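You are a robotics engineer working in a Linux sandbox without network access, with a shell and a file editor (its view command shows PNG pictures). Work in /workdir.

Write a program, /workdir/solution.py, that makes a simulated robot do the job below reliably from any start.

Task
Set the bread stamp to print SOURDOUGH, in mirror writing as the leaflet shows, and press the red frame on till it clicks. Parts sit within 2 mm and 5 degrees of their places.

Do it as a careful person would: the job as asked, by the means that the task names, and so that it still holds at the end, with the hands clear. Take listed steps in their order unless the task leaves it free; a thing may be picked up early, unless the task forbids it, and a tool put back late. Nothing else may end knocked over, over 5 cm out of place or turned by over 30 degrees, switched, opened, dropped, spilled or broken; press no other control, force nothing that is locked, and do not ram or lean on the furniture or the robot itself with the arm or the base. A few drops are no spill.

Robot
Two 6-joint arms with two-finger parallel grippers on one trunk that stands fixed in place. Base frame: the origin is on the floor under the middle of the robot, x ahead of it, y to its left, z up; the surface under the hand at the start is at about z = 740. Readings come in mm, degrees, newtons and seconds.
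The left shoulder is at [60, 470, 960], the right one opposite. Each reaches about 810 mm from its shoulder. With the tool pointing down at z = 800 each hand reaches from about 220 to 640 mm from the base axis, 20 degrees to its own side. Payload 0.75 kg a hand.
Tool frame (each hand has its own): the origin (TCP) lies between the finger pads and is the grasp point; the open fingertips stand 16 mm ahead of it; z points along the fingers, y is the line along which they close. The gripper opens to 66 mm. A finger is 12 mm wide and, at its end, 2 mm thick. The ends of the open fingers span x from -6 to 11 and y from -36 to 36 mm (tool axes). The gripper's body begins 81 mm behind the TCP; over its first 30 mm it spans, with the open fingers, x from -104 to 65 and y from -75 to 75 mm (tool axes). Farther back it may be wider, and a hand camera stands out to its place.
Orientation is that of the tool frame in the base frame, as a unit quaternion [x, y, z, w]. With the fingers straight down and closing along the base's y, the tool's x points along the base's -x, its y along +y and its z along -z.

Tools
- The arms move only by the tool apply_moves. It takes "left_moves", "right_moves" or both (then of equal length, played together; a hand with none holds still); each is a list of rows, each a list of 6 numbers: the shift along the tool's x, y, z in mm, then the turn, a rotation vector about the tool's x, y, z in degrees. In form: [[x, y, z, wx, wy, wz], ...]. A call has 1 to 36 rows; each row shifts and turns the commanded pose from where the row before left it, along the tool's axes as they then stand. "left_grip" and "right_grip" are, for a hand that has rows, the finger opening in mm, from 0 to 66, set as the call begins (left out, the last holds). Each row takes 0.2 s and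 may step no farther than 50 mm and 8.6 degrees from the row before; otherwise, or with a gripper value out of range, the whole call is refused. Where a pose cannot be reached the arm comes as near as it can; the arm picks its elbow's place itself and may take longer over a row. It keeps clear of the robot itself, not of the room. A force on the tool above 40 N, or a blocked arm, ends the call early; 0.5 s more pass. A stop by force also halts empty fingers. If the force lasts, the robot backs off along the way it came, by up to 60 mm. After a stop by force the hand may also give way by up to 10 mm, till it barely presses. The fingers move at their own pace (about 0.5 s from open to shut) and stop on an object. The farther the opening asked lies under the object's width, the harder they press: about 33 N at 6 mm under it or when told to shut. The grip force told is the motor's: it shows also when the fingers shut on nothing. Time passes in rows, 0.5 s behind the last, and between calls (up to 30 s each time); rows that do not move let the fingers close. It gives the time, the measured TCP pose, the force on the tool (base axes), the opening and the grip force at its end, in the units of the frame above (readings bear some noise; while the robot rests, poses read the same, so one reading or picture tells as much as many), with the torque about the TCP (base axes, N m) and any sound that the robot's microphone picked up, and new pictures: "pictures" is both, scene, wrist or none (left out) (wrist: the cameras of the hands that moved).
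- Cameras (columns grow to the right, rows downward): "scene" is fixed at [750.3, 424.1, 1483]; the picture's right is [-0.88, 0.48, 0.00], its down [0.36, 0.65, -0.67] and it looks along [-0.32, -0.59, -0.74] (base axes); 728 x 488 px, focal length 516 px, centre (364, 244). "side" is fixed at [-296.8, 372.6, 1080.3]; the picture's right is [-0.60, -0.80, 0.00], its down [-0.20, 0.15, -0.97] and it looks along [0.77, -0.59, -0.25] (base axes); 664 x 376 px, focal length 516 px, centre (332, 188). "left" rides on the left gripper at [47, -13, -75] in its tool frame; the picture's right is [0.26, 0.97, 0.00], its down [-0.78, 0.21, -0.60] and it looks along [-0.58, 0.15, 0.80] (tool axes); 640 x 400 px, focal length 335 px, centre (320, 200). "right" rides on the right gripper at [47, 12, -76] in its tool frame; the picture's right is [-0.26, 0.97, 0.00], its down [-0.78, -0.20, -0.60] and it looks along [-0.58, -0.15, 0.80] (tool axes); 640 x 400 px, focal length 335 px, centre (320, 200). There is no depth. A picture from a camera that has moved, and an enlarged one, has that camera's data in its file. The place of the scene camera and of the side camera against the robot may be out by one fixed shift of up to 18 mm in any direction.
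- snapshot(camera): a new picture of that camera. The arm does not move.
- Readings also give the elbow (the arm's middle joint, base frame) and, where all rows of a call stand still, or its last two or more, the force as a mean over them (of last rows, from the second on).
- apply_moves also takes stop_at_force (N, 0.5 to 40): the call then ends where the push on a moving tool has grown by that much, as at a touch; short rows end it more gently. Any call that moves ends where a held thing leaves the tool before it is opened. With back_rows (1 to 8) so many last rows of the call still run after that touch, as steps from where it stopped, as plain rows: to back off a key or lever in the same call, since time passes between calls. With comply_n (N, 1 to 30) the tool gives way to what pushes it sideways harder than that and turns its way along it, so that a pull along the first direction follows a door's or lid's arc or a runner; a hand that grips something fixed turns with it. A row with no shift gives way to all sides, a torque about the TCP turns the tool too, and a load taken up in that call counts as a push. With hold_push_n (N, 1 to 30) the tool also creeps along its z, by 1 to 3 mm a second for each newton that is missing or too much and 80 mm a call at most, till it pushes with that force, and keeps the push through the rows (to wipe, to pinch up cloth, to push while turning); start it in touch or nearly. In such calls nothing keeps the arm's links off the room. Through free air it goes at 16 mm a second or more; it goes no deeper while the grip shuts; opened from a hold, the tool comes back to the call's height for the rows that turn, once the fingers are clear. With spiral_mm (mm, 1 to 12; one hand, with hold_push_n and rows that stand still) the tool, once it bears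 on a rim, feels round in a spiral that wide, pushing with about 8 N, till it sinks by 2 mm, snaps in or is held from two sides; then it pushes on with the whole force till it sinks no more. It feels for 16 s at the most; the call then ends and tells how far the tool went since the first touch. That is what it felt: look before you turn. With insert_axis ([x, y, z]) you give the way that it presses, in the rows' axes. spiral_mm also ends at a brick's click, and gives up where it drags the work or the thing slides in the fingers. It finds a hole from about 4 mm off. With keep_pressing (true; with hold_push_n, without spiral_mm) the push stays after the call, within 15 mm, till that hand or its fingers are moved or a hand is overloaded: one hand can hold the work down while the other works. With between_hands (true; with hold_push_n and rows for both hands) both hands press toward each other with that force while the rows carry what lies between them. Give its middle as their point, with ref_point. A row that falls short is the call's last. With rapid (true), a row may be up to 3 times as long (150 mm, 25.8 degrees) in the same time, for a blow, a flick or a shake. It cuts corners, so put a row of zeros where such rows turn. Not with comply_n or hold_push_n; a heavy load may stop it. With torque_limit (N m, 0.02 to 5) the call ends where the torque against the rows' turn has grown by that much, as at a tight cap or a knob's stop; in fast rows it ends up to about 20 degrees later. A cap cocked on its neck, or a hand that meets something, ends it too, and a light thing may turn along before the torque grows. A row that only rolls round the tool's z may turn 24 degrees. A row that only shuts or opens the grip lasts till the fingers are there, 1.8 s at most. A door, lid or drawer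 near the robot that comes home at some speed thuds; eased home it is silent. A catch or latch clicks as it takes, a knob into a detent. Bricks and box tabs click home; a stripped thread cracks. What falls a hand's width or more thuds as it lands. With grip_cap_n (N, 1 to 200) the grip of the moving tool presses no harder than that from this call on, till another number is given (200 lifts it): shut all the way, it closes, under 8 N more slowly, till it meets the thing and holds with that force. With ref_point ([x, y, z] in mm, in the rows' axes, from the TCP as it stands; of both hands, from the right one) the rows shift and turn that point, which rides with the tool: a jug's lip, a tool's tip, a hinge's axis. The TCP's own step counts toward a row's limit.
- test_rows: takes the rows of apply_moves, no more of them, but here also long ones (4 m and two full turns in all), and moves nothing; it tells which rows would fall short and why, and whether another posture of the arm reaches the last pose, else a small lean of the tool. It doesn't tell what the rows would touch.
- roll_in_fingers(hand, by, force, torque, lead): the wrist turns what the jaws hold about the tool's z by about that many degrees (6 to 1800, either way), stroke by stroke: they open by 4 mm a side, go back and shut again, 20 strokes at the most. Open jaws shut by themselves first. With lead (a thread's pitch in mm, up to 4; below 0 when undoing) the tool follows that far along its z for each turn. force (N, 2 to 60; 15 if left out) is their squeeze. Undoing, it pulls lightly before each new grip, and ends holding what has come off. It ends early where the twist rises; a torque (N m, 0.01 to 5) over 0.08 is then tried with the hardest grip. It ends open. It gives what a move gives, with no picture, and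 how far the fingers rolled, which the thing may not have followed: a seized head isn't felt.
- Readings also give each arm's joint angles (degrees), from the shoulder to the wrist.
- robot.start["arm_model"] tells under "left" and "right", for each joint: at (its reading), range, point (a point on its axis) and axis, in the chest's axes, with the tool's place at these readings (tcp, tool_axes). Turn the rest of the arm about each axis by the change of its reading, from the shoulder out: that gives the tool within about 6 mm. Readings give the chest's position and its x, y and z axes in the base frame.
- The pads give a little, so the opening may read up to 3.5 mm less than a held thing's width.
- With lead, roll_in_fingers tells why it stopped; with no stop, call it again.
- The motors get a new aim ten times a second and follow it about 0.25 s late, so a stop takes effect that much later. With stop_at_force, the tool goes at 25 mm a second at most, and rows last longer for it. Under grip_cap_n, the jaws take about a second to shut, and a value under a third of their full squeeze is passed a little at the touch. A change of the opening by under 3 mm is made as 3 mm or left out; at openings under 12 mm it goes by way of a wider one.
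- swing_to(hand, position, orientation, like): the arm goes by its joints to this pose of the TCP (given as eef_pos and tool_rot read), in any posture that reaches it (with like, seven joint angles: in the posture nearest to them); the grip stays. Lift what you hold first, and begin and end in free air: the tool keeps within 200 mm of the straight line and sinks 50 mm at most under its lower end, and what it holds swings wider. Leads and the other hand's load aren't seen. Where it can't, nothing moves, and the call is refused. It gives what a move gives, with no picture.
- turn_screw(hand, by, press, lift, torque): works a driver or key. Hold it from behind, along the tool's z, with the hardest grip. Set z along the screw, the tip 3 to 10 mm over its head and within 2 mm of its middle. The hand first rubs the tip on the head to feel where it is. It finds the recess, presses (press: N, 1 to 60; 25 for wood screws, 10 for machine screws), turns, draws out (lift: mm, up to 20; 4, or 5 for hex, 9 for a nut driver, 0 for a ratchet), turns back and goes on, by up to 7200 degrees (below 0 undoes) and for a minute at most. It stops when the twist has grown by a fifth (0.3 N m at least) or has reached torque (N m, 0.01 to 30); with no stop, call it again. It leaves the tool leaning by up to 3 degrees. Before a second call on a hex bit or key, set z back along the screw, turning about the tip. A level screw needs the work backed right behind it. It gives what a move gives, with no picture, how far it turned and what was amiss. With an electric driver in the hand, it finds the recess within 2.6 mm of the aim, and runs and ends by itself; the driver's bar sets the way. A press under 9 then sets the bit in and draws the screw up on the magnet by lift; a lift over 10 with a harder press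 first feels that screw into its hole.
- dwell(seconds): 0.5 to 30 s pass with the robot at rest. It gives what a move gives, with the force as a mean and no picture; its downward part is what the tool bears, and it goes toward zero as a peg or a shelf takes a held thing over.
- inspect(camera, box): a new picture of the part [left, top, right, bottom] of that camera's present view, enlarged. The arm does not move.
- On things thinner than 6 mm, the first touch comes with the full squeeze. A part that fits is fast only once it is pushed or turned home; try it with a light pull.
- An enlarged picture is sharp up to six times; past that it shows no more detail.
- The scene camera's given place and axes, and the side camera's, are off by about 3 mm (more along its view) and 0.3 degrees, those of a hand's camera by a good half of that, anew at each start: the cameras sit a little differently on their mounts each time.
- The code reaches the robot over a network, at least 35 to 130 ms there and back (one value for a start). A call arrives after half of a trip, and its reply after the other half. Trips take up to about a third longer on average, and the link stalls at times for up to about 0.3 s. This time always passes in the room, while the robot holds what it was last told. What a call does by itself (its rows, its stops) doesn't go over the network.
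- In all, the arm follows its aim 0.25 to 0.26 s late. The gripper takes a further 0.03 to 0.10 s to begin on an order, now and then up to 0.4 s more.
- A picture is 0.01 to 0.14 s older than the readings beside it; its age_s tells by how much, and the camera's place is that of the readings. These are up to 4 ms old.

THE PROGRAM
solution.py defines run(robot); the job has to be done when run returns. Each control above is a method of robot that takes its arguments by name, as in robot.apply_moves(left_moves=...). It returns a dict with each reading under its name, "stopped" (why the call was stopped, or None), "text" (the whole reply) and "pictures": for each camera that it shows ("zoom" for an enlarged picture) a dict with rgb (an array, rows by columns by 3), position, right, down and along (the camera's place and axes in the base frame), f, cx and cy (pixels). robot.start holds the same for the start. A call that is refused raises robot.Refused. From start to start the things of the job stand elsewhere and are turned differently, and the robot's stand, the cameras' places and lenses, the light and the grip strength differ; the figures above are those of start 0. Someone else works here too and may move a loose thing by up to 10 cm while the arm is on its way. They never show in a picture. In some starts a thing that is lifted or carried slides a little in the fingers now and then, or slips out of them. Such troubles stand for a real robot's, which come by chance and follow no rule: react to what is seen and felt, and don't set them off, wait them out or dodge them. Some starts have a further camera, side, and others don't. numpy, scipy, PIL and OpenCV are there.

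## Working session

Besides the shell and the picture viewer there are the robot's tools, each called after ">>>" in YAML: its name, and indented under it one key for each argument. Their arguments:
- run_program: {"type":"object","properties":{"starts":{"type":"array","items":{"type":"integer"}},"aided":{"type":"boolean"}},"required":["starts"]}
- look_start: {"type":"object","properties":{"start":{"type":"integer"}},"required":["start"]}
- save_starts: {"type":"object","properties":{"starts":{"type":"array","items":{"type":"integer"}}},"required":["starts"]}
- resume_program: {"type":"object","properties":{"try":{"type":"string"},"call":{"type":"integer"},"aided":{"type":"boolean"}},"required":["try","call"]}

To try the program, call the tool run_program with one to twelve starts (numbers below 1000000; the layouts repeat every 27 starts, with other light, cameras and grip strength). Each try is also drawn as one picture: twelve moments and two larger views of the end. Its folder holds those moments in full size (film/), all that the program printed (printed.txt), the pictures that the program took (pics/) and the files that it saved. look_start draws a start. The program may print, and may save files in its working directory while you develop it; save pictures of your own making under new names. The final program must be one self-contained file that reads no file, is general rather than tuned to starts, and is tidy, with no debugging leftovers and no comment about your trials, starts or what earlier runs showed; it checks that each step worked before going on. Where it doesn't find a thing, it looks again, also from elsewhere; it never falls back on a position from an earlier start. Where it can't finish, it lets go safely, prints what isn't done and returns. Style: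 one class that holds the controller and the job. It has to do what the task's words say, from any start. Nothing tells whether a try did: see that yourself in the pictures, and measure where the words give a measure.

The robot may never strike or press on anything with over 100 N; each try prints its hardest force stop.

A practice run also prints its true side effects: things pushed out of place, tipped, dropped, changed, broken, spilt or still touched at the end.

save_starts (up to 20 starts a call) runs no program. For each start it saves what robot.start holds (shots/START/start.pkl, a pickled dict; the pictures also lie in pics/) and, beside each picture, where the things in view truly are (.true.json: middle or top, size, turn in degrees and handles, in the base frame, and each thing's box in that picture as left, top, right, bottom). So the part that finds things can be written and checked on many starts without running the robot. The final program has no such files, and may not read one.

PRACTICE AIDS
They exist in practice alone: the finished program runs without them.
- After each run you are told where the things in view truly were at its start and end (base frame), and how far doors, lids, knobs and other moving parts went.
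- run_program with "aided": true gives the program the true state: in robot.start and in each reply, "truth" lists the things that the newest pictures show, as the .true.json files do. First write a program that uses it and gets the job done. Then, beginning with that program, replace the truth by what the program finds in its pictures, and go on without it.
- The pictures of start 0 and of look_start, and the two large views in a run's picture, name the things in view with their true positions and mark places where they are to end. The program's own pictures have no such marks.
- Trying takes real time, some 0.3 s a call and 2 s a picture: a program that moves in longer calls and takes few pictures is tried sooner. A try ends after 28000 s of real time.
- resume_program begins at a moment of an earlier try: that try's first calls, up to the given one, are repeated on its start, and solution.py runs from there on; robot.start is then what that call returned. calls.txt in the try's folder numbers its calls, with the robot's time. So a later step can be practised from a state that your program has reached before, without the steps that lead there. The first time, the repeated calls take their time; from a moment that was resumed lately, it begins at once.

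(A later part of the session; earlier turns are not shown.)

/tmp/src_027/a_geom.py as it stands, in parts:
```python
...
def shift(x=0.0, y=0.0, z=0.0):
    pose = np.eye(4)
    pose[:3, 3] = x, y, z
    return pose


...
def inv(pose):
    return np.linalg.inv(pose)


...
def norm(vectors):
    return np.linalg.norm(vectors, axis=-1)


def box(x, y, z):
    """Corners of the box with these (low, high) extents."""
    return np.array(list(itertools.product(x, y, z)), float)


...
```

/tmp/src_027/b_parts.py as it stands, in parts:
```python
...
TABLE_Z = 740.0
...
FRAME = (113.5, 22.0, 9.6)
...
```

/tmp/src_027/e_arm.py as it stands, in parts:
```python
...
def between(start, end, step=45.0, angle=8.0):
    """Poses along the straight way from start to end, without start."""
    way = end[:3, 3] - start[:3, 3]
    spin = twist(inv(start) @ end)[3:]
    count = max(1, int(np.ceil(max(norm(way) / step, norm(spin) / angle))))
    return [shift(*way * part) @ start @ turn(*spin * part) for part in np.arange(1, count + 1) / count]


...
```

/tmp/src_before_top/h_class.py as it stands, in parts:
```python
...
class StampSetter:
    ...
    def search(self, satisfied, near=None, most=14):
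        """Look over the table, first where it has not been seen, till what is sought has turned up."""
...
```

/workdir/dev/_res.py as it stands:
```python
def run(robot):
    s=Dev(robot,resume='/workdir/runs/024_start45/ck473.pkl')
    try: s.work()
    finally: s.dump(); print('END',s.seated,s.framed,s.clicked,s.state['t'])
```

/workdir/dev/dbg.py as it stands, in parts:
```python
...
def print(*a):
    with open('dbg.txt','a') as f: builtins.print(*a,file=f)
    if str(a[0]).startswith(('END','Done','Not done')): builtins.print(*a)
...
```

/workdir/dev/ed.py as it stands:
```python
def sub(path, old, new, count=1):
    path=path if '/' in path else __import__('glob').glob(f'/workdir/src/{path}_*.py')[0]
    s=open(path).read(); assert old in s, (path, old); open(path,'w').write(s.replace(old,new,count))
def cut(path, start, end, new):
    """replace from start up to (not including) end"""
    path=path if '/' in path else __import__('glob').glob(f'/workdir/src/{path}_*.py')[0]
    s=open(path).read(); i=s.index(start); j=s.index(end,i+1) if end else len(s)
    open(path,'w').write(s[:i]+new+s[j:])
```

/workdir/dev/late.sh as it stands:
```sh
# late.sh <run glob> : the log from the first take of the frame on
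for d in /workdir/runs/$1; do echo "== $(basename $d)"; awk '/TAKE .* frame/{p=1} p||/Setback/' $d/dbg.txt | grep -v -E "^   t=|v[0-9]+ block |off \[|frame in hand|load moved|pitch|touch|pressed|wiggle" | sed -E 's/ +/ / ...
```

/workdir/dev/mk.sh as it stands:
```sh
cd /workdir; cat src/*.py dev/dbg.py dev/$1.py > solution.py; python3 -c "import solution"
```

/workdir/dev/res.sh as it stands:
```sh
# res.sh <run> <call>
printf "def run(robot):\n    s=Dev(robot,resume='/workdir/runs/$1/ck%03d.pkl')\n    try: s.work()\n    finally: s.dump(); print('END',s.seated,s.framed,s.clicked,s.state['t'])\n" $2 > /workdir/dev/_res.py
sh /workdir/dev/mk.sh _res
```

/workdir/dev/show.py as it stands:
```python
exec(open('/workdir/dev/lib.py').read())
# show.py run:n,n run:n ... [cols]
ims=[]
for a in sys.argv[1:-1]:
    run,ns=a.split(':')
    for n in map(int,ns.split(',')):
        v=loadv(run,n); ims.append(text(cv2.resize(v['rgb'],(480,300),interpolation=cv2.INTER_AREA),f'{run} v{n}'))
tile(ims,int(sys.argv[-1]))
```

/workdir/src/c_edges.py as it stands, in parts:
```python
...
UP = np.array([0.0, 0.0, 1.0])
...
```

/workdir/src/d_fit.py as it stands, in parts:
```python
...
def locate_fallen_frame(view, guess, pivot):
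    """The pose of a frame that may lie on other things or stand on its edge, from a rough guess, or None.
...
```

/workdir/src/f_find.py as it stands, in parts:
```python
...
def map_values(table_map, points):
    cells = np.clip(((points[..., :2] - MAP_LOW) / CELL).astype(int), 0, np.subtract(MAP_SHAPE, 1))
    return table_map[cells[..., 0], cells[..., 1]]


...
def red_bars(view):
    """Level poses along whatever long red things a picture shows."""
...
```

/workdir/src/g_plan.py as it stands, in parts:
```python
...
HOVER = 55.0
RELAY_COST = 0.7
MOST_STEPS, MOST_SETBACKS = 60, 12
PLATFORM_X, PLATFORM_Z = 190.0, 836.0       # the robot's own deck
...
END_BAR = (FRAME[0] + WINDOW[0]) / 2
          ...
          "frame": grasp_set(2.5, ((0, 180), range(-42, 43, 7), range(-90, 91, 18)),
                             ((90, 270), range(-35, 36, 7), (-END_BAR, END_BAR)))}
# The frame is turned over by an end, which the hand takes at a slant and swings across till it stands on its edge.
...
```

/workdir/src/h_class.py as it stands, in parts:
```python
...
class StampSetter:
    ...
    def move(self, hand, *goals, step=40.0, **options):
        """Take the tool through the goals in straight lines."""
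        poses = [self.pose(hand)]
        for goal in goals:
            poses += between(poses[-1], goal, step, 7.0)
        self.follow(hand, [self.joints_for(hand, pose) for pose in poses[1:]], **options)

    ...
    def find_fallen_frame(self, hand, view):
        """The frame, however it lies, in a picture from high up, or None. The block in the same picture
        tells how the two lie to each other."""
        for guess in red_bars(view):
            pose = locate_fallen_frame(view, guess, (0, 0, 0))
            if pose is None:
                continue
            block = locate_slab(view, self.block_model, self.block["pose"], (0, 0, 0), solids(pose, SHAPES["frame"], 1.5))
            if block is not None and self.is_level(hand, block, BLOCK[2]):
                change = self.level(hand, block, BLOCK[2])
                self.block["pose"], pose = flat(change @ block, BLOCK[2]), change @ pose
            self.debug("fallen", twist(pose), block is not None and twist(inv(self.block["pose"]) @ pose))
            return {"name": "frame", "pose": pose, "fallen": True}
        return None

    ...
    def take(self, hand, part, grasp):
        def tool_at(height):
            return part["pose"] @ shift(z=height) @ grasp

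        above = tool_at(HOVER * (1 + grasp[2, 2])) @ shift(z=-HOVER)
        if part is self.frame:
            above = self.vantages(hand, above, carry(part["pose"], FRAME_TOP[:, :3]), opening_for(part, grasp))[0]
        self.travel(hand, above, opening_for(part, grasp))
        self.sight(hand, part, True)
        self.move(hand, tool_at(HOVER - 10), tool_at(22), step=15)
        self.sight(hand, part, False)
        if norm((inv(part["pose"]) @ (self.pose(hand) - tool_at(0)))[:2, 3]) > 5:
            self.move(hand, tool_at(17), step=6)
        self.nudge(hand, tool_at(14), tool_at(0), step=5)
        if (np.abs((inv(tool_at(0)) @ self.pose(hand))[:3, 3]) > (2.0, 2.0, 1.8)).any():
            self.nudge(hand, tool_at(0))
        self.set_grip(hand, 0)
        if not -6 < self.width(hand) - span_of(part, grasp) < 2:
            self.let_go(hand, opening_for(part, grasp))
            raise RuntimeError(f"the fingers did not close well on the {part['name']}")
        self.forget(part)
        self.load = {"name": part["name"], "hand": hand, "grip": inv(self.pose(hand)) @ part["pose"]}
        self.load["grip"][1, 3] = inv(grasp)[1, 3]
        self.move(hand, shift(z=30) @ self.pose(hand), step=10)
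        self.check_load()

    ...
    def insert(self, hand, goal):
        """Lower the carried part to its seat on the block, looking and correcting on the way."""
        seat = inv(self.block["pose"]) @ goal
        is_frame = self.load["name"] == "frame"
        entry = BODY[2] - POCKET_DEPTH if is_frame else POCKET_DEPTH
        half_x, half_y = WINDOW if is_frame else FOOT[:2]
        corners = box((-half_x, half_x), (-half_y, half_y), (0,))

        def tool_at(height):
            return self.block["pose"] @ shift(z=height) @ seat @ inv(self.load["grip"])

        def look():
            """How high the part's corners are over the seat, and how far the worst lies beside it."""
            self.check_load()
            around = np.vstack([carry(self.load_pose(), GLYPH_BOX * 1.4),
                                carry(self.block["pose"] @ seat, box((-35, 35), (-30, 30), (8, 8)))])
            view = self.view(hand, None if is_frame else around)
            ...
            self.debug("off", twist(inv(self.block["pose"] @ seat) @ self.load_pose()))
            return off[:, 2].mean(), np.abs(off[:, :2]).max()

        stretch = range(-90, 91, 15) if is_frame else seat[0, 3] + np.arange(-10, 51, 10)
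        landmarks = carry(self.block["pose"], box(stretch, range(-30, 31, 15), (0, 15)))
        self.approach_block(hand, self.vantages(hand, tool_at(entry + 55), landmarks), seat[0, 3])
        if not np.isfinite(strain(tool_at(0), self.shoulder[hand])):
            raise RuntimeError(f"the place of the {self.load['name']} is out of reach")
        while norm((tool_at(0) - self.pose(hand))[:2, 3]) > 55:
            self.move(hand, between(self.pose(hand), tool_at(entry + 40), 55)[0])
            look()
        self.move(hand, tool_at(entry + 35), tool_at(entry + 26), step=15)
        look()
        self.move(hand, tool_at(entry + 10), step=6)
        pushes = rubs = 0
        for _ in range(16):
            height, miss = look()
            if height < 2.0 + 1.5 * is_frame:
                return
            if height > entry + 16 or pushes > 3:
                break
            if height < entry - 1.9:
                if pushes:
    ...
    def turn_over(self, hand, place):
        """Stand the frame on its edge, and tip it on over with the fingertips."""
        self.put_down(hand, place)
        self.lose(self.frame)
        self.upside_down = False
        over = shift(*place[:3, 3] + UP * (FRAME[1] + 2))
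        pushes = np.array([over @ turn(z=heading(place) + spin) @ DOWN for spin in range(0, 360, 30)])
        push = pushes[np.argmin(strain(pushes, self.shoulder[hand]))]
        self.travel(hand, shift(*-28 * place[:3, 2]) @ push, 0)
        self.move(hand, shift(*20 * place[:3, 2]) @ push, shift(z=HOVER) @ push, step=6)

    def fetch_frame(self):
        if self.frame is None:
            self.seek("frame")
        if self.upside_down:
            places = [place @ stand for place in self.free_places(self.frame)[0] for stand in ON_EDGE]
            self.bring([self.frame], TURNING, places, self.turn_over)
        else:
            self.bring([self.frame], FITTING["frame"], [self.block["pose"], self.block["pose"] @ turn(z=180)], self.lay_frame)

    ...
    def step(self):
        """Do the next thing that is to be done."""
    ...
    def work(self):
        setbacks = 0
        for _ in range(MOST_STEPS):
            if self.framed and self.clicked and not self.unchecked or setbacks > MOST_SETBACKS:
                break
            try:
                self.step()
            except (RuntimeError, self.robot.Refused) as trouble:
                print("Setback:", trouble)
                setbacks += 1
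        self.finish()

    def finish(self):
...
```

View /tmp/a.png

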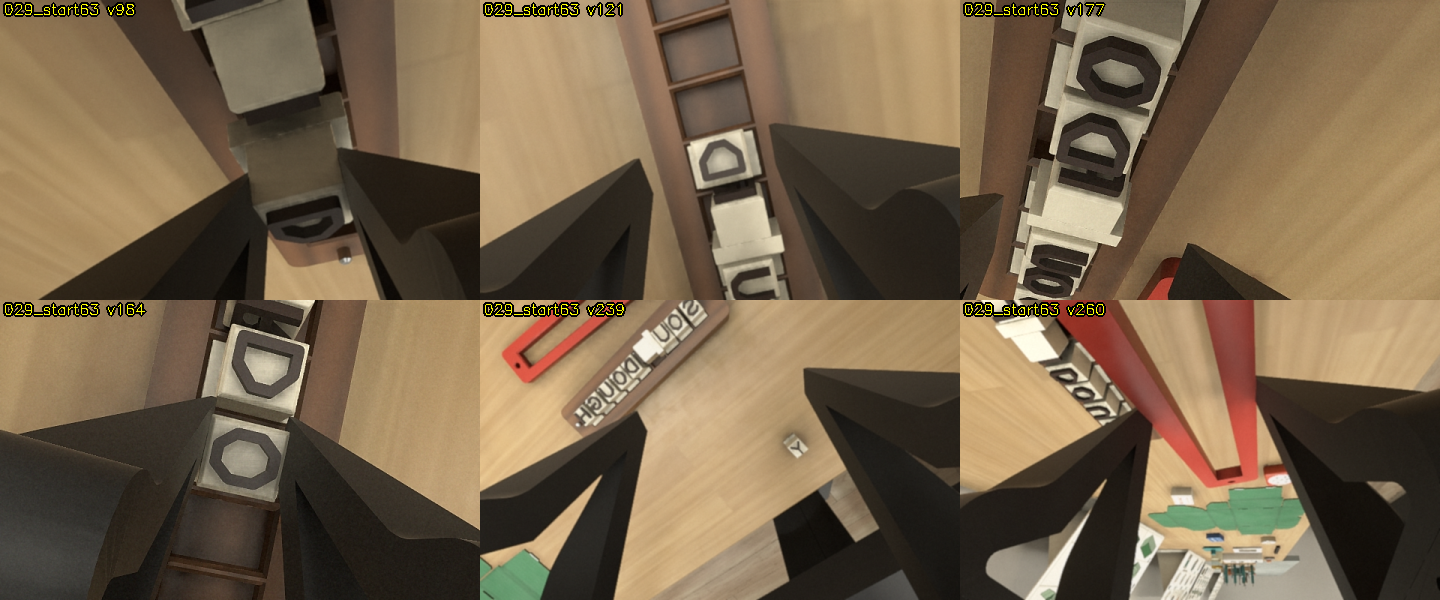

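```bash
cd /workdir && awk '/TAKE right R/{p=1} p{print} /Setback: the block cannot/{if(p) exit}' runs/029_start63/dbg.txt | cut -c1-220; python3 dev/show.py 029_start63:85,86,87,93,94,95,96,97,98 3
```

```text
TAKE right R [ 381. -189.] 72 spin -0 tilt 25 x 5 q [ 46.  57.  68. -11.  78. -22.] cpu 36.2
   t=239.2 #181 r n=27 err [1.3  0.28 0.26] q [-0.16 -0.   -0.15  0.15 -0.13  0.27] F [1.3, 1.5, 3.3]
   t=241.2 #183 r n=4 err [1.62 0.04 0.07] q [-0.2   0.04 -0.18  0.11 -0.11 -0.1 ] F [2.1, 1.6, 3.7]
   t=243.3 #185 r n=5 err [-0.46 -0.24 -0.47] q [-0.03  0.03  0.06  0.12 -0.01 -0.13] F [-6.0, -5.7, 3.5]
   t=246.2 #187 r n=3 err [-0.2  1.2  1.5] q [ 0.06 -0.31  0.15  0.14 -0.23 -0.08] F [-0.3, 1.6, -5.8]
   width 17.8
   t=253.5 #189 r n=27 err [-1.26 -0.49  0.  ] q [ 0.08 -0.08  0.03 -0.28  0.35 -0.17] F [-11.3, -6.9, -2.3]
      v82 load moved [-1.09  0.74  0.09 -0.22  0.31 -0.06]
       pitch [47, 136] 0.77
      v82 block 0.77 418
   t=257.6 #191 r n=1 err [-2.33  0.98 -3.36] q [ 0.22  0.38 -0.21 -0.18  0.46  0.1 ] F [-7.1, -4.1, 1.5]
      v83 block 0.86 255
      v83 off [51.77 28.22 93.41  1.57  0.01  0.8 ]
   t=259.1 #193 r n=1 err [-2.24  1.28 -1.92] q [ 0.2   0.04  0.27  0.05 -0.08 -0.12] F [-16.0, -11.0, 0.0]
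      v84 block 0.88 116
      v84 off [23.89 13.43 68.8   1.39 -0.49  0.71]
   t=261.1 #195 r n=4 err [ 0.99 -0.72 -1.49] q [-0.09  0.3  -0.33 -0.09  0.14  0.03] F [3.0, 2.2, 3.5]
      v85 block 0.81 109
      v85 off [ 0.15  2.92 32.32 -0.48  0.48 -0.14]
   t=262.8 #197 r n=3 err [ 1.21 -1.5  -1.02] q [-0.16  0.12 -0.06 -0.07  0.02  0.11] F [2.6, 1.6, 3.0]
      v86 block 0.86 125
      v86 off [ 1.01  0.79 16.99 -0.34  0.21 -0.29]
   t=265.2 #199 r n=6 err [-0.24 -0.82 -1.26] q [-0.03  0.13 -0.07 -0.1   0.19  0.28] F [-13.4, -9.5, 2.5]
      v87 block 0.85 122
      v87 off [ 0.23 -0.25  2.42 -0.76  0.11 -0.13]
   t=266.7 #201 r n=2 err [0.35 0.59 2.74] q [ 0.06 -0.25 -0.03 -0.15  0.04  0.25] F [-4.8, -3.7, 6.1]
      v88 block 0.86 122
      v88 off [-0.36  0.3   0.68 -0.59  0.25 -0.1 ]
   t=268.0 #203 r n=1 err [-0.6 -0.4  0.1] q [ 0.01 -0.   -0.07 -0.1   0.3   0.04] F [-9.3, -6.8, -0.3]
   t=271.2 #205 r n=5 err [-0.6 -1.  -0.4] q [ 0.03  0.15 -0.36 -0.39  0.65 -0.02] F [-2.6, -2.4, -5.8]
      v89 block 0.83 455
      v89 seated [0.   0.85 0.84 0.85 0.   0.   0.   0.   0.  ]
      checkpoint 206 step
TAKE right D [399. -83.] -118 spin 90 tilt -0 x -0 q [49. 57. 64.  0. 59. 76.] cpu 41.2
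   t=276.7 #208 r n=13 err [0.27 0.41 1.32] q [-0.01 -0.17  0.04  0.06 -0.09  0.32] F [2.1, 1.9, 3.1]
   t=278.8 #210 r n=4 err [0.21 0.42 0.82] q [ 0.04 -0.02 -0.14 -0.07  0.14  0.11] F [1.2, 1.5, 3.1]
   t=280.9 #212 r n=5 err [0.06 0.48 0.12] q [ 0.05 -0.03  0.04 -0.06 -0.15 -0.12] F [-2.8, -3.5, 2.9]
   t=283.9 #214 r n=3 err [-0.   0.1  0.3] q [ 0.05  0.11 -0.27 -0.11  0.37  0.1 ] F [-0.5, -1.5, -5.4]
   width 15.9
   t=288.2 #216 r n=13 err [-0.88  2.24 -0.2 ] q [ 0.14  0.32 -0.59  0.21  0.28 -0.28] F [2.4, 1.3, 3.3]
      v92 load moved [-1.14 -0.1  -2.17 -2.04 -0.67  0.27]
   t=289.7 #218 r n=2 err [ 0.2  -0.23 -1.13] q [ 0.03  0.09  0.05 -0.2  -0.14 -0.09] F [-11.4, -14.7, 2.2]
   t=291.5 #219 r n=4 err [1.21 1.22 4.77] q [-0.05 -0.52  0.07  0.09 -0.1  -0.28] F [-9.6, -10.9, 7.7]
   t=292.7 #220 r n=1 err [0.1 0.4 0.1] q [ 0.02 -0.02  0.01 -0.01 -0.11  0.03] F [6.5, 8.0, -1.5]
   t=296.0 #222 r n=5 err [-0.1  -0.17 -0.4 ] q [-0.   -0.02  0.12 -0.   -0.1   0.16] F [0.0, -0.1, -5.8]
      checkpoint 222 step
TAKE right D [420. -40.] 180 spin 180 tilt -30 x 6 q [ 60.  57.  70. -41.  42.  88.] cpu 41.9
   t=301.2 #224 r n=17 err [ 1.6  -1.2  -0.05] q [-0.13  0.06 -0.02 -0.32  0.12  0.5 ] F [0.6, 1.7, 3.3]
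   t=303.6 #226 r n=4 err [-1.5  -1.23 -2.06] q [ 0.09  0.05  0.32 -0.12 -0.02  0.2 ] F [-2.2, -3.7, 3.6]
   t=305.7 #228 r n=5 err [-0.07  0.68 -0.21] q [-0.02  0.06 -0.12  0.26 -0.09 -0.14] F [-1.5, -3.5, 4.2]
   t=308.6 #230 r n=3 err [-0.2 -0.   0.4] q [ 0.05 -0.   -0.1   0.06  0.25  0.03] F [2.0, 5.4, -7.3]
   width 17.8
   t=313.9 #232 r n=17 err [0.39 0.4  1.32] q [ 0.04 -0.02 -0.29 -0.34  0.23  0.24] F [0.7, 0.5, -0.9]
       pitch [24, 107] 0.74
      v95 block 0.74 367
   t=320.7 #234 r n=2 err [-0.82 -1.11 -2.11] q [-0.05  0.2  -0.09 -0.2   0.42 -0.23] F [-11.9, -8.5, 0.8]
      v96 block 0.8 237
      v96 off [ 31.83 -36.8   69.54   0.82   1.29   0.41]
   t=322.9 #236 r n=5 err [-1.28 -4.02 -6.07] q [-0.18  0.22  0.49 -0.28  0.28 -0.07] F [-14.3, -11.5, 2.1]
      v97 load moved [ 0.58 -0.3  -0.03 -0.52  0.08  0.79]
      v97 block 0.75 143
      v97 off [ 8.99  0.64 27.05 -1.32 -0.67  0.93]
   t=324.6 #238 r n=3 err [-0.09  1.99  1.67] q [ 0.12  0.17 -0.62 -0.01  0.31  0.17] F [1.5, 1.7, 3.6]
      v98 block 0.33 147
Setback: the block cannot be made out
```

View /tmp/a.png

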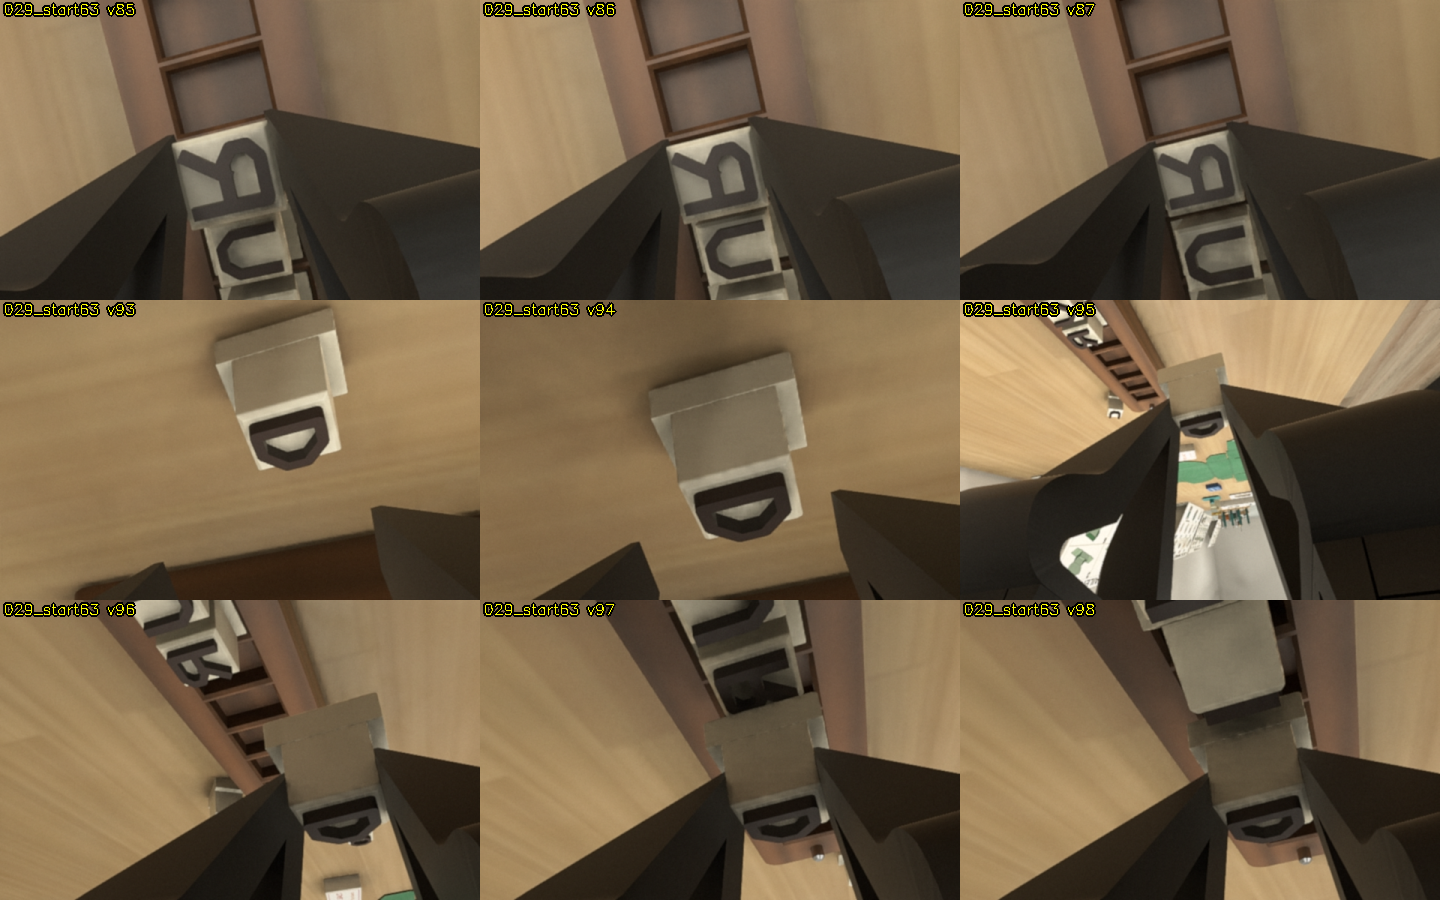

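```bash
cd /workdir && cat > dev/t24.py <<'E'
import re,glob,sys,numpy as np
np.set_printoptions(precision=1,suppress=True,linewidth=200)
A=[];B=[];T=[];W=[];C=[]
for f in sorted(sum([glob.glob(f'/workdir/runs/{p}*/dbg.txt') for p in sys.argv[1:]],[])):
    name=None; offs=[]; errs=[]
    def flush():
        if name and name!='frame':
            o=[x for x in offs if x[2]<47]
            if len(o)>1: A.append(o[0][:3]); B.append(o[1][:3]); W.append((f.split('/')[-2],name,tilt)); C.append(len(o))
        if name and len(errs)>1: T.append(errs[1])
    for l in open(f):
        if l.startswith('TAKE'):
            flush(); name=l.split()[2]; offs=[]; errs=[]; tilt=re.search(r'spin .* tilt \S+',l)[0]
        m=re.search(r' off \[(.*)\]',l)
        if m: offs.append([float(x) for x in m[1].split()])
        m=re.search(r' err \[(.*?)\]',l)
        if m: errs.append([float(x) for x in m[1].split()])
    flush()
A,B,T=map(np.array,(A,B,T))
q=[0,1,5,25,50,75,95,99,100]
print(len(A)); 
for n,X in(('A',A),('B',B),('take err',T)): print(n); print(np.percentile(X,q,axis=0).T)
print('risky',[(W[i],A[i]) for i in range(len(A)) if A[i,0]>3 and A[i,2]<29 and W[i][1]!='S'])
print('B risky',[(W[i],B[i]) for i in range(len(A)) if B[i,0]>3 and W[i][1]!='S'])
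print(np.bincount(C))
E
python3 dev/t24.py 024 027 028 029; ls runs | tail -22
```

```text
274
A
[[-6.2 -5.  -3.8 -1.2  0.2  1.8  4.2  5.4 28.7]
 [-6.  -5.7 -4.3 -2.4 -0.3  1.2  3.1  4.6 25.9]
 [25.9 26.9 29.  30.8 32.2 33.4 34.7 36.  44.9]]
B
[[-3.3 -2.8 -2.  -0.9  0.1  0.8  1.7  2.2  3.2]
 [-3.6 -2.9 -1.8 -0.5  0.3  1.   1.8  2.4  3.3]
 [11.4 12.4 14.6 16.6 17.4 18.1 19.2 20.  33.7]]
take err
[[-6.5 -3.5 -2.5 -1.  -0.1  0.8  2.1  2.8  3.8]
 [-4.8 -3.4 -2.5 -0.9 -0.1  0.9  2.2  2.7  4.2]
 [-8.1 -5.7 -3.5 -1.  -0.1  0.5  1.5  2.5  5.4]]
risky [(('029_start62', 'U', 'spin 180 tilt -15'), array([ 4.5,  0.8, 28.2])), (('029_start63', 'U', 'spin -0 tilt 20'), array([ 5.3, -3.7, 26.8])), (('029_start63', 'O', 'spin -0 tilt 30'), array([ 5.6,  4.5, 25.9]))]
B risky [(('027_start50', 'U', 'spin -0 tilt 5'), array([ 3.2, -1.7, 14.2]))]
[  0   0   0   2  73 101  55  26   7   3   2   2   1   2]
027_start48
027_start49
027_start50
027_start51
027_start52
027_start53
027_start54
027_start55
027_start56
027_start57
027_start58
028_start45
029_start59
029_start60
029_start61
029_start62
029_start63
029_start64
029_start65
029_start66
029_start67
029_start68
```

```bash
cd /workdir && cp -r src dev/keep/src_029 && cat > /tmp/e.py <<'E'
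exec(open('/workdir/dev/ed.py').read())
sub('h','''        def tool_at(height):
            return self.block["pose"] @ shift(z=height) @ seat @ inv(self.load["grip"])
''','''        def tool_at(height, aside=0.0):
            return self.block["pose"] @ shift(aside, 0, height) @ seat @ inv(self.load["grip"])
''')
cut('h','''        while norm((tool_at(0) - self.pose(hand))[:2, 3]) > 55:''','''        pushes = rubs = 0''','''        while norm((tool_at(0) - self.pose(hand))[:2, 3]) > 55:
            self.move(hand, between(self.pose(hand), tool_at(entry + 45), 55)[0])
            look()
        self.move(hand, tool_at(entry + 43, 3 * away), tool_at(entry + 34, 3 * away), step=15)
        look()
        self.move(hand, tool_at(entry + 30, 2 * away), tool_at(entry + 10, away), step=6)
''')
sub('h','''        corners = box((-half_x, half_x), (-half_y, half_y), (0,))
''','''        corners = box((-half_x, half_x), (-half_y, half_y), (0,))
        away = 0.0 if is_frame else -1.0        # from the letter before, which a touch on its top would tip
''')
sub('h','tool_at(HOVER - 10), tool_at(22), step=15)','tool_at(HOVER - 10), tool_at(26), step=15)')
sub('h','self.move(hand, tool_at(17), step=6)','self.move(hand, tool_at(21), step=6)')
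cut('h','''        over = shift(*place[:3, 3] + UP * (FRAME[1] + 2))''','''    def fetch_frame''','''        above = self.pose(hand)
        before = shift(z=12 - HOVER) @ above
        self.move(hand, before, shift(*-42 * place[:2, 2]) @ before, before, above, step=8)

''')
sub('g','((90, 270), range(-35, 36, 7), (-END_BAR','((90, 270), range(-42, 43, 7), (-END_BAR')
sub('h','''        for guess in red_bars(view):
            pose = locate_fallen_frame(view, guess, (0, 0, 0))
            if pose is None:
''','''        for guess in red_bars(view):
            pose = locate_fallen_frame(view, guess, (0, 0, 0))
            if pose is None or map_values(self.keep_out, pose[:3, 3]) > TABLE_Z + 60:
''')
cut('h','''        setbacks = 0
        for _ in range(MOST_STEPS):''','''        self.finish()''','''        setbacks = []                   # the stage that the job was at, for each
        for _ in range(MOST_STEPS):
            stage = self.seated, self.framed, self.clicked
            if self.framed and self.clicked and not self.unchecked or setbacks.count(stage) > MOST_SETBACKS:
                break
            try:
                self.step()
            except (RuntimeError, self.robot.Refused) as trouble:
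                print("Setback:", trouble)
                setbacks.append(stage)
''')
sub('g','MOST_STEPS, MOST_SETBACKS = 60, 12','MOST_STEPS, MOST_SETBACKS = 90, 12')
E
python3 /tmp/e.py && sh dev/late.sh '029_start6[16]' | head -60
```

```text
== 029_start61
!the fingers did not close well on the S !the S has been turned TAKE right frame [514. 15.] -99 spin 180 tilt -25 x 20  width 43  hole 0 0 8 DROP mode 0 [ 472. -206. 829.
#386 !the frame is not in the fingers 
#386  v148 fallen [ 456 -253 736 -2 -1 -11] [-34 -71 -33 -1 -1 2] 
#391 TAKE right frame [ 456. -253.] -12 spin -0 tilt -0 x -15  width 42  hole 0 0 8 !the frame is upside down 
#401 
#409 TAKE right frame [ 372. -304.] -60 spin 90 tilt 38 x 104  width 18 
#428 !the frame cannot be found 
#483  v182 fallen [ 576 -520 752 -0 -30 -172] [ 150 -293 -17 2 -27 -158] TAKE right frame [ 577. -521.] -176 spin 180 tilt -0 x 0 !the frame is not where it was 
#497 !the frame cannot be found 
#617  v234 fallen [ 582 -524 749 7 -68 165] [ 162 -297 -20 -15 62 -153] TAKE right frame [ 583. -525.] -179 spin -90 tilt 35 x 104 !the frame has been turned 
#634 TAKE right frame [ 584. -477.] -173 spin 180 tilt -10 x -13 !the frame is not where it was 
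#637 !the frame cannot be found 
#698 !the frame cannot be found Not done: the letters are set, but the frame has not clicked home. END SOURDOUGH False False 1476 

== 029_start66
TAKE right frame [ 601. -174.] -87 spin 180 tilt -25 x 20  width 43  hole 0 0 8 DROP mode 1 [ 488. -305. 821. -4. 5. -12.] !dropped on purpose 
#376 !the frame is not in the fingers 
#376  v137 fallen [ 485 -366 751 -3 -2 -17] [279 -6 -18 -0 -4 71 ] 
#381 TAKE right frame [ 486. -367.] -18 spin -0 tilt -5 x -1  width 43  hole 0 0 8 !the frame is upside down 
#392 
#400 TAKE right frame [ 492. -376.] 0 spin 90 tilt 38 x -104  width 18 HEARD 419 [] stopped in row 18 (right hand): the force on the tool passed its limit at 40 N (the re
#419 !the frame cannot be found 
#479  v174 fallen [ 378 140 736 7 -16 -149] [-231 -72 -33 13 -4 -62] TAKE left frame [378. 140.] -150 spin 180 tilt 7 x -1 !the frame is not where it was 
#493 !the frame cannot be found 
#551  v221 fallen [ 380 127 760 9 -31 -143] False TAKE left frame [380. 128.] -146 spin -0 tilt -14 x -21 !the frame is not where it was 
#614 !the frame cannot be found 
#673  v266 fallen [ 373 166 813 13 5 -143] [-249 -71 43 4 10 -58 ] TAKE left frame [374. 167.] -145 spin -0 tilt -0 x -0 !the frame is not where it was 
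#731 !the frame cannot be found 
#789  v310 fallen [ 371 165 810 12 6 -143] [-248 -71 40 3 10 -59] TAKE right frame [372. 165.] -145 spin 180 tilt -25 x 20 !the frame is not where it was 
#849 !the frame cannot be found Not done: the letters are set, but the frame has not clicked home. END SOURDOUGH False False 1731 
```

```bash
cd /workdir && python3 dev/show.py 029_start61:152,153,154,182,183,234 029_start66:142,143,144,174,175,266 4
```

```text
(no output)
```

View /tmp/a.png

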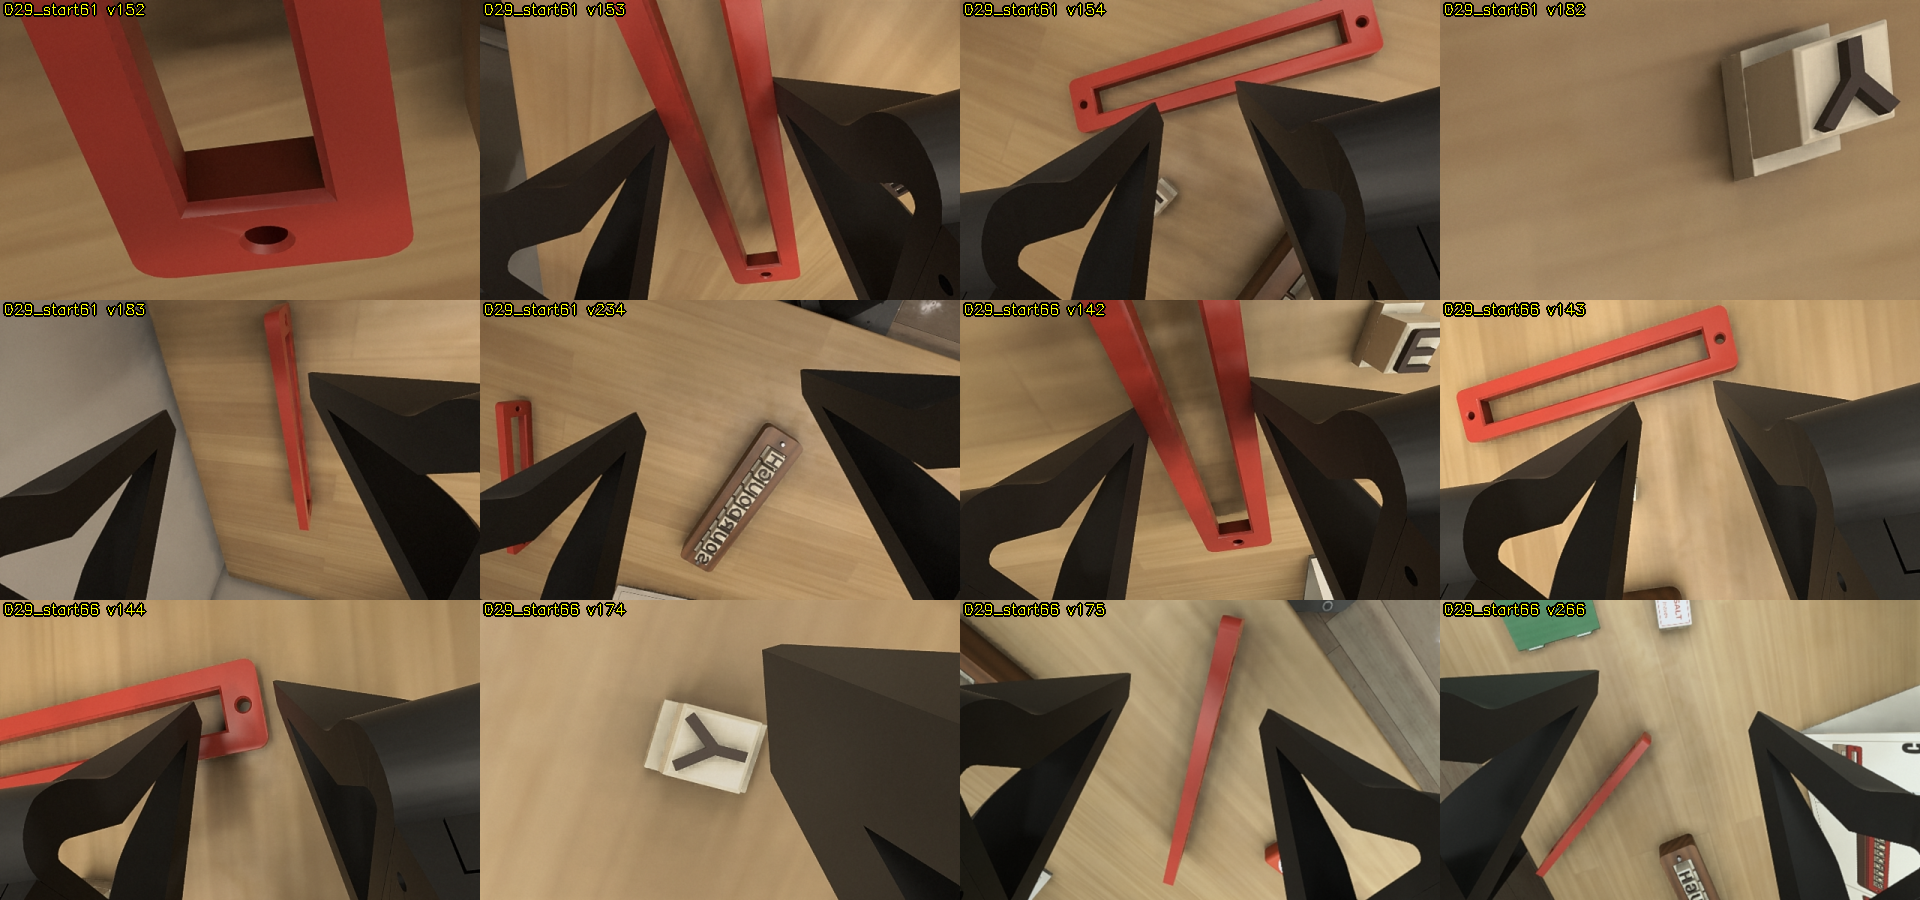

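```bash
cd /workdir && sh dev/res.sh 029_start61 409
```

```text
(no output)
```

>>> resume_program:
  try: "029_start61"
  call: 409

```text
start 61: the program ran to its end; ended at 887 s after 163 calls; force stops 10, the hardest at 47 N; side effects: bs e10 was pushed out of place; bs frame is still touched; picture: runs/030_start61/film.png
truly, at the start (base frame, mm): bread stamp block middle [507.0, -188.0, 758.0], turned 166.0 degrees; letter s block middle [585.0, 9.0, 753.0], turned 92.0 degrees; letter o block middle [376.0, 44.0, 753.0], turned -79.0 degrees; letter u block middle [530.0, -291.0, 753.0], turned -103.0 degrees; letter r block middle [380.0, -81.0, 753.0], turned 97.0 degrees; letter d block middle [301.0, -240.0, 753.0], turned 124.0 degrees; letter o block middle [369.0, 144.0, 753.0], turned -139.0 degrees; letter u block middle [442.0, 5.0, 753.0], turned -100.0 degrees; letter g block middle [357.0, -254.0, 753.0], turned 35.0 degrees; letter h block middle [392.0, 3.0, 753.0], turned 0.0 degrees; stamp frame middle [518.0, 23.0, 745.0], turned 82.0 degrees; letter e block middle [482.0, -285.0, 753.0], turned -98.0 degrees; letter y block middle [327.0, -105.0, 753.0], turned -85.0 degrees; thermometer middle [362.0, 255.0, 748.0], turned -82.0 degrees; green mailer right inner wall middle [402.0, 353.0, 741.0], turned to 0.0 degrees (shut 90.0, open 0.0); salt box middle [537.0, 330.0, 748.0], turned -98.0 degrees
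truly, at the end (base frame, mm): bread stamp block middle [506.0, -189.0, 758.0], turned 166.0 degrees; letter s block middle [587.0, -209.0, 774.0], turned -14.0 degrees; letter o block middle [567.0, -204.0, 774.0], turned 166.0 degrees; letter u block middle [546.0, -199.0, 774.0], turned -14.0 degrees; letter r block middle [526.0, -194.0, 774.0], turned -14.0 degrees; letter d block middle [506.0, -189.0, 774.0], turned -14.0 degrees; letter o block middle [486.0, -183.0, 774.0], turned 166.0 degrees; letter u block middle [465.0, -178.0, 774.0], turned -15.0 degrees; letter g block middle [445.0, -173.0, 774.0], turned -14.0 degrees; letter h block middle [425.0, -168.0, 774.0], turned -14.0 degrees; stamp frame middle [341.0, -427.0, 975.0], turned -177.0 degrees; green mailer right front ear middle [320.0, 426.0, 741.0], turned to -0.0 degrees (shut 90.0, open 0.0); green mailer right outer wall middle [402.0, 417.0, 741.0], turned to -0.0 degrees (shut 90.0, open 0.0); green mailer right wall top middle [402.0, 385.0, 741.0], turned to 0.0 degrees (shut 90.0, open 0.0); green mailer right inner wall middle [402.0, 353.0, 741.0], turned to 0.0 degrees (shut 90.0, open 0.0); green mailer front wall middle [319.0, 540.0, 741.0], turned to 0.0 degrees (shut 90.0, open 0.0)
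truly, parts that move: green mailer right inner wall turns from 90 (shut) to 0 (open) degrees: 0 at the start, 0 to 0 on the way, 0 at the end; green mailer right front ear turns from 90 (shut) to 0 (open) degrees: -0 at the start, -0 to -0 on the way, -0 at the end; green mailer right outer wall turns from 90 (shut) to 0 (open) degrees: -0 at the start, -0 to -0 on the way, -0 at the end; green mailer right wall top turns from 90 (shut) to 0 (open) degrees: 0 at the start, 0 to 0 on the way, 0 at the end; green mailer front wall turns from 90 (shut) to 0 (open) degrees: 0 at the start, 0 to 0 on the way, 0 at the end
Not done: the letters are set, but the frame has not clicked home.
END SOURDOUGH False False 887.1
```

```bash
cd /workdir && cut -c1-250 runs/030_start61/dbg.txt | head -70; ls runs/030_start61 | head -50 | tr '\n' ' '
```

```text
      checkpoint 409 step
TAKE right frame [ 372. -304.] -60 spin 90 tilt 38 x 104 q [ 16.  62.  67.  -7.  91. -13.] cpu 3.8
   t=570.7 #411 r n=17 err [-1.26  0.53 -1.31] q [ 0.23  0.06  0.22 -0.18 -0.12  0.05] F [-6.7, -2.8, 2.1]
       pitch [61, 97] 0.85
   t=574.9 #413 r n=10 err [ 1.68  0.24 -1.79] q [-0.08  0.19 -0.22  0.08 -0.41  0.35] F [-4.9, -1.4, 2.9]
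   t=577.0 #415 r n=5 err [-0.55 -0.06 -0.44] q [-0.03  0.21 -0.18  0.09  0.3  -0.26] F [-10.6, -3.6, 5.0]
   t=579.9 #417 r n=3 err [2.1 1.3 1.4] q [ 0.03 -0.12 -0.34  0.12 -0.04  0.31] F [11.5, 3.8, -6.0]
   width 18.3
   t=586.8 #419 r n=25 err [ 0.17 -1.17 -0.98] q [-0.23  0.14 -0.14  0.13 -0.08 -0.37] F [-7.8, -3.2, 4.1]
      v156 frame in hand 0.73
      v156 load moved [-1.03  0.18  1.49  0.64  1.34 -0.18]
   t=588.3 #421 r n=2 err [-0.35  1.35 -1.3 ] q [ 0.01 -0.1   0.09  0.45 -0.46 -0.15] F [-7.7, -2.9, 4.8]
   t=590.1 #422 r n=4 err [ 1.08  0.91 -0.01] q [ 0.03 -0.   -0.18  0.11 -0.11  0.17] F [-5.3, -1.1, 5.7]
   t=591.2 #423 r n=1 err [ 0.  -0.  -0.1] q [-0.01 -0.05  0.08 -0.02 -0.13  0.06] F [-2.4, -0.6, -1.2]
   t=594.9 #425 r n=7 err [1.88 1.51 0.9 ] q [-0.04 -0.13 -0.43  0.43 -0.12 -0.14] F [7.2, 2.7, -6.1]
   t=600.7 #426 r n=24 err [ 1.7 -0.1  2.4] q [-0.21 -0.35 -0.27  0.29 -0.06 -0.18] F [8.7, 2.4, -5.9]
      checkpoint 426 step
   t=606.0 #428 r n=15 err [-2.3   1.1  -1.74] q [ 0.29 -0.24  0.68 -0.27 -0.29  0.21] F [-0.2, 0.2, -1.7]
       pitch [66, 111] 0.85
       pitch [17, 69] 0.88
      v158 fallen [ 578.27 -527.33  741.04   -2.33   -1.35    5.19] [ 151.38 -304.53  -28.96   -2.15   -1.64   19.89]
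      checkpoint 430 step
TAKE right frame [ 578. -527.] 5 spin -0 tilt -0 x -0 q [ -7.  60.  59.   3.  63. -14.] cpu 12.5
   t=616.7 #432 r n=12 err [1.92 2.38 1.58] q [ 0.39  0.04 -0.42 -0.07  0.22  0.65] F [6.0, -0.2, 0.5]
       pitch [68, 109] 0.9
   t=622.4 #434 r n=11 err [-2.16 -0.8  -1.91] q [-0.16 -0.18  0.76  0.13 -0.53 -0.45] F [-4.6, 0.5, 2.9]
   t=624.7 #436 r n=6 err [-0.24  0.12  0.92] q [ 0.07 -0.13  0.05 -0.19  0.1   0.11] F [-3.2, 1.4, 2.5]
   t=627.6 #438 r n=3 err [ 0.3 -0.2 -1.7] q [-0.06  0.24 -0.11  0.13 -0.11 -0.12] F [-1.2, -0.6, -6.2]
   width 42.9
      v161 frame in hand 0.81
      v161 load moved [-2.91  0.12  0.57  0.49 -0.76  0.13]
       hole 0.96 0.11 8
Setback: the frame is upside down
      checkpoint 440 step
   t=632.1 #442 r n=9 err [-1.56  0.26 -0.2 ] q [-0.04 -0.25  0.54  0.15 -0.2   0.  ] F [-0.5, -0.1, 2.8]
      v163 frame in hand 0.76
   t=633.8 #444 r n=3 err [-0.23 -1.81 -1.56] q [-0.09  0.16 -0.01 -0.29 -0.11  0.08] F [-11.1, 1.0, 2.2]
   t=635.5 #445 r n=4 err [-0.65  0.48  0.05] q [ 0.03 -0.02  0.04  0.04  0.15  0.06] F [-7.3, 0.4, 2.3]
   t=636.7 #446 r n=1 err [-0.2 -0.3 -0.1] q [-0.03 -0.03  0.07 -0.   -0.05 -0.04] F [7.4, -0.9, -1.9]
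   t=640.0 #448 r n=5 err [-1.38  0.3  -0.2 ] q [ 0.   -0.39  0.78  0.06 -0.51  0.2 ] F [-1.2, -0.5, -4.6]
      checkpoint 448 step
TAKE right frame [ 588. -496.] 30 spin 90 tilt 38 x -104 q [  3.  43. 102. -59.  33. -67.] cpu 17.1
   t=646.2 #450 r n=17 err [0.87 0.19 0.46] q [ 0.05  0.04 -0.11 -0.19  0.02  0.34] F [2.1, -0.1, 3.0]
       pitch [60, 100] 0.83
   t=650.6 #452 r n=9 err [ 2.35  1.01 -0.48] q [ 0.05  0.25 -0.49  0.39 -0.09 -0.34] F [-6.6, 1.1, 3.9]
       pitch [33, 47] 0.85
   t=652.6 #454 r n=2 err [ 1.64  1.03 -0.97] q [ 0.05  0.24 -0.28  0.07 -0.2  -0.04] F [-8.2, 0.2, 2.8]
   t=654.6 #455 r n=5 err [-1.    0.4  -1.32] q [ 0.03  0.16 -0.11  0.66  0.11 -0.87] F [-7.7, -1.1, 4.5]
   t=657.5 #457 r n=3 err [1.8 1.5 0.5] q [ 0.03 -0.09 -0.1   0.11 -0.45  0.01] F [7.8, 0.4, -7.4]
   width 18.3
   t=663.0 #459 r n=19 err [0.68 1.43 0.11] q [ 0.26  0.01 -0.18 -0.1  -0.06  0.25] F [-8.2, 1.9, 3.1]
      v166 frame in hand 0.71
      v166 load moved [ 0.02  0.12 -0.59  1.05 -0.1  -0.1 ]
   t=664.7 #461 r n=3 err [2.17 0.29 3.48] q [ 0.1  -0.33 -0.3  -0.02  0.21  0.05] F [-9.8, 2.0, 8.1]
   t=666.6 #462 r n=5 err [ 3.87 -0.51 17.14] q [-0.37 -1.71 -0.04  0.69  1.81  0.18] F [-10.8, -1.0, 24.8]
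   t=667.8 #463 r n=1 err [ 1.1 -0.5  0.3] q [ 0.01 -0.07 -0.12 -0.07 -0.16  0.11] F [7.0, -1.9, -4.0]
   t=671.5 #465 r n=7 err [ 1.2  -1.23  1.2 ] q [ 0.03 -0.15 -0.39 -0.5  -0.    0.05] F [9.5, -1.9, -6.4]
   t=677.2 #466 r n=24 err [ 0.5 -0.8  0.5] q [ 0.04 -0.1  -0.22 -0.41 -0.03  0.15] F [2.8, 0.1, -5.4]
      checkpoint 466 step
   t=682.5 #468 r n=14 err [-0.4   0.1  -2.38] q [0.   0.27 0.01 0.04 0.12 0.06] F [-5.2, -1.3, -3.1]
       pitch [90, 118] 0.92
       pitch [22, 28] 0.9
      v168 fallen [ 576.36 -392.    750.13   -2.13    1.57    2.48] [ 111.33 -162.43  -19.87   -2.32    1.28   17.65]
      checkpoint 470 step
TAKE right frame [ 576. -392.] 2 spin -0 tilt -0 x 15 q [ 6. 67. 50.  7. 66.  1.] cpu 25.9
   t=692.9 #472 r n=15 err [ 1.68 -2.95  2.47] q [-0.37 -0.17 -0.26 -0.14  0.29 -0.53] F [2.1, 0.1, 0.5]
       pitch [71, 105] 0.89
   t=698.5 #474 r n=9 err [-3.52 -0.8  -1.48] q [-0.04 -0.3   0.92  0.05 -0.16 -0.3 ] F [-8.5, -0.4, 2.4]
       pitch [34, 55] 0.85
   t=701.8 #476 r n=2 err [0.08 1.11 2.84] q [ 0.08 -0.28 -0.05  0.11  0.25  0.1 ] F [16.5, 2.4, -4.1]
calls.txt ck409.pkl ck426.pkl ck430.pkl ck440.pkl ck448.pkl ck466.pkl ck470.pkl ck481.pkl ck489.pkl ck492.pkl ck496.pkl ck508.pkl ck521.pkl ck526.pkl ck532.pkl ck537.pkl ck542.pkl ck547.pkl ck552.pkl ck557.pkl dbg.txt film film.png log.pkl pics printed.txt solution.py v154.pkl v155.pkl v156.pkl v157.pkl v158.pkl v159.pkl v160.pkl v161.pkl v162.pkl v163.pkl v164.pkl v165.pkl v166.pkl v167.pkl v168.pkl v169.pkl v170.pkl v171.pkl v172.pkl v173.pkl v174.pkl v175.pkl 
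```

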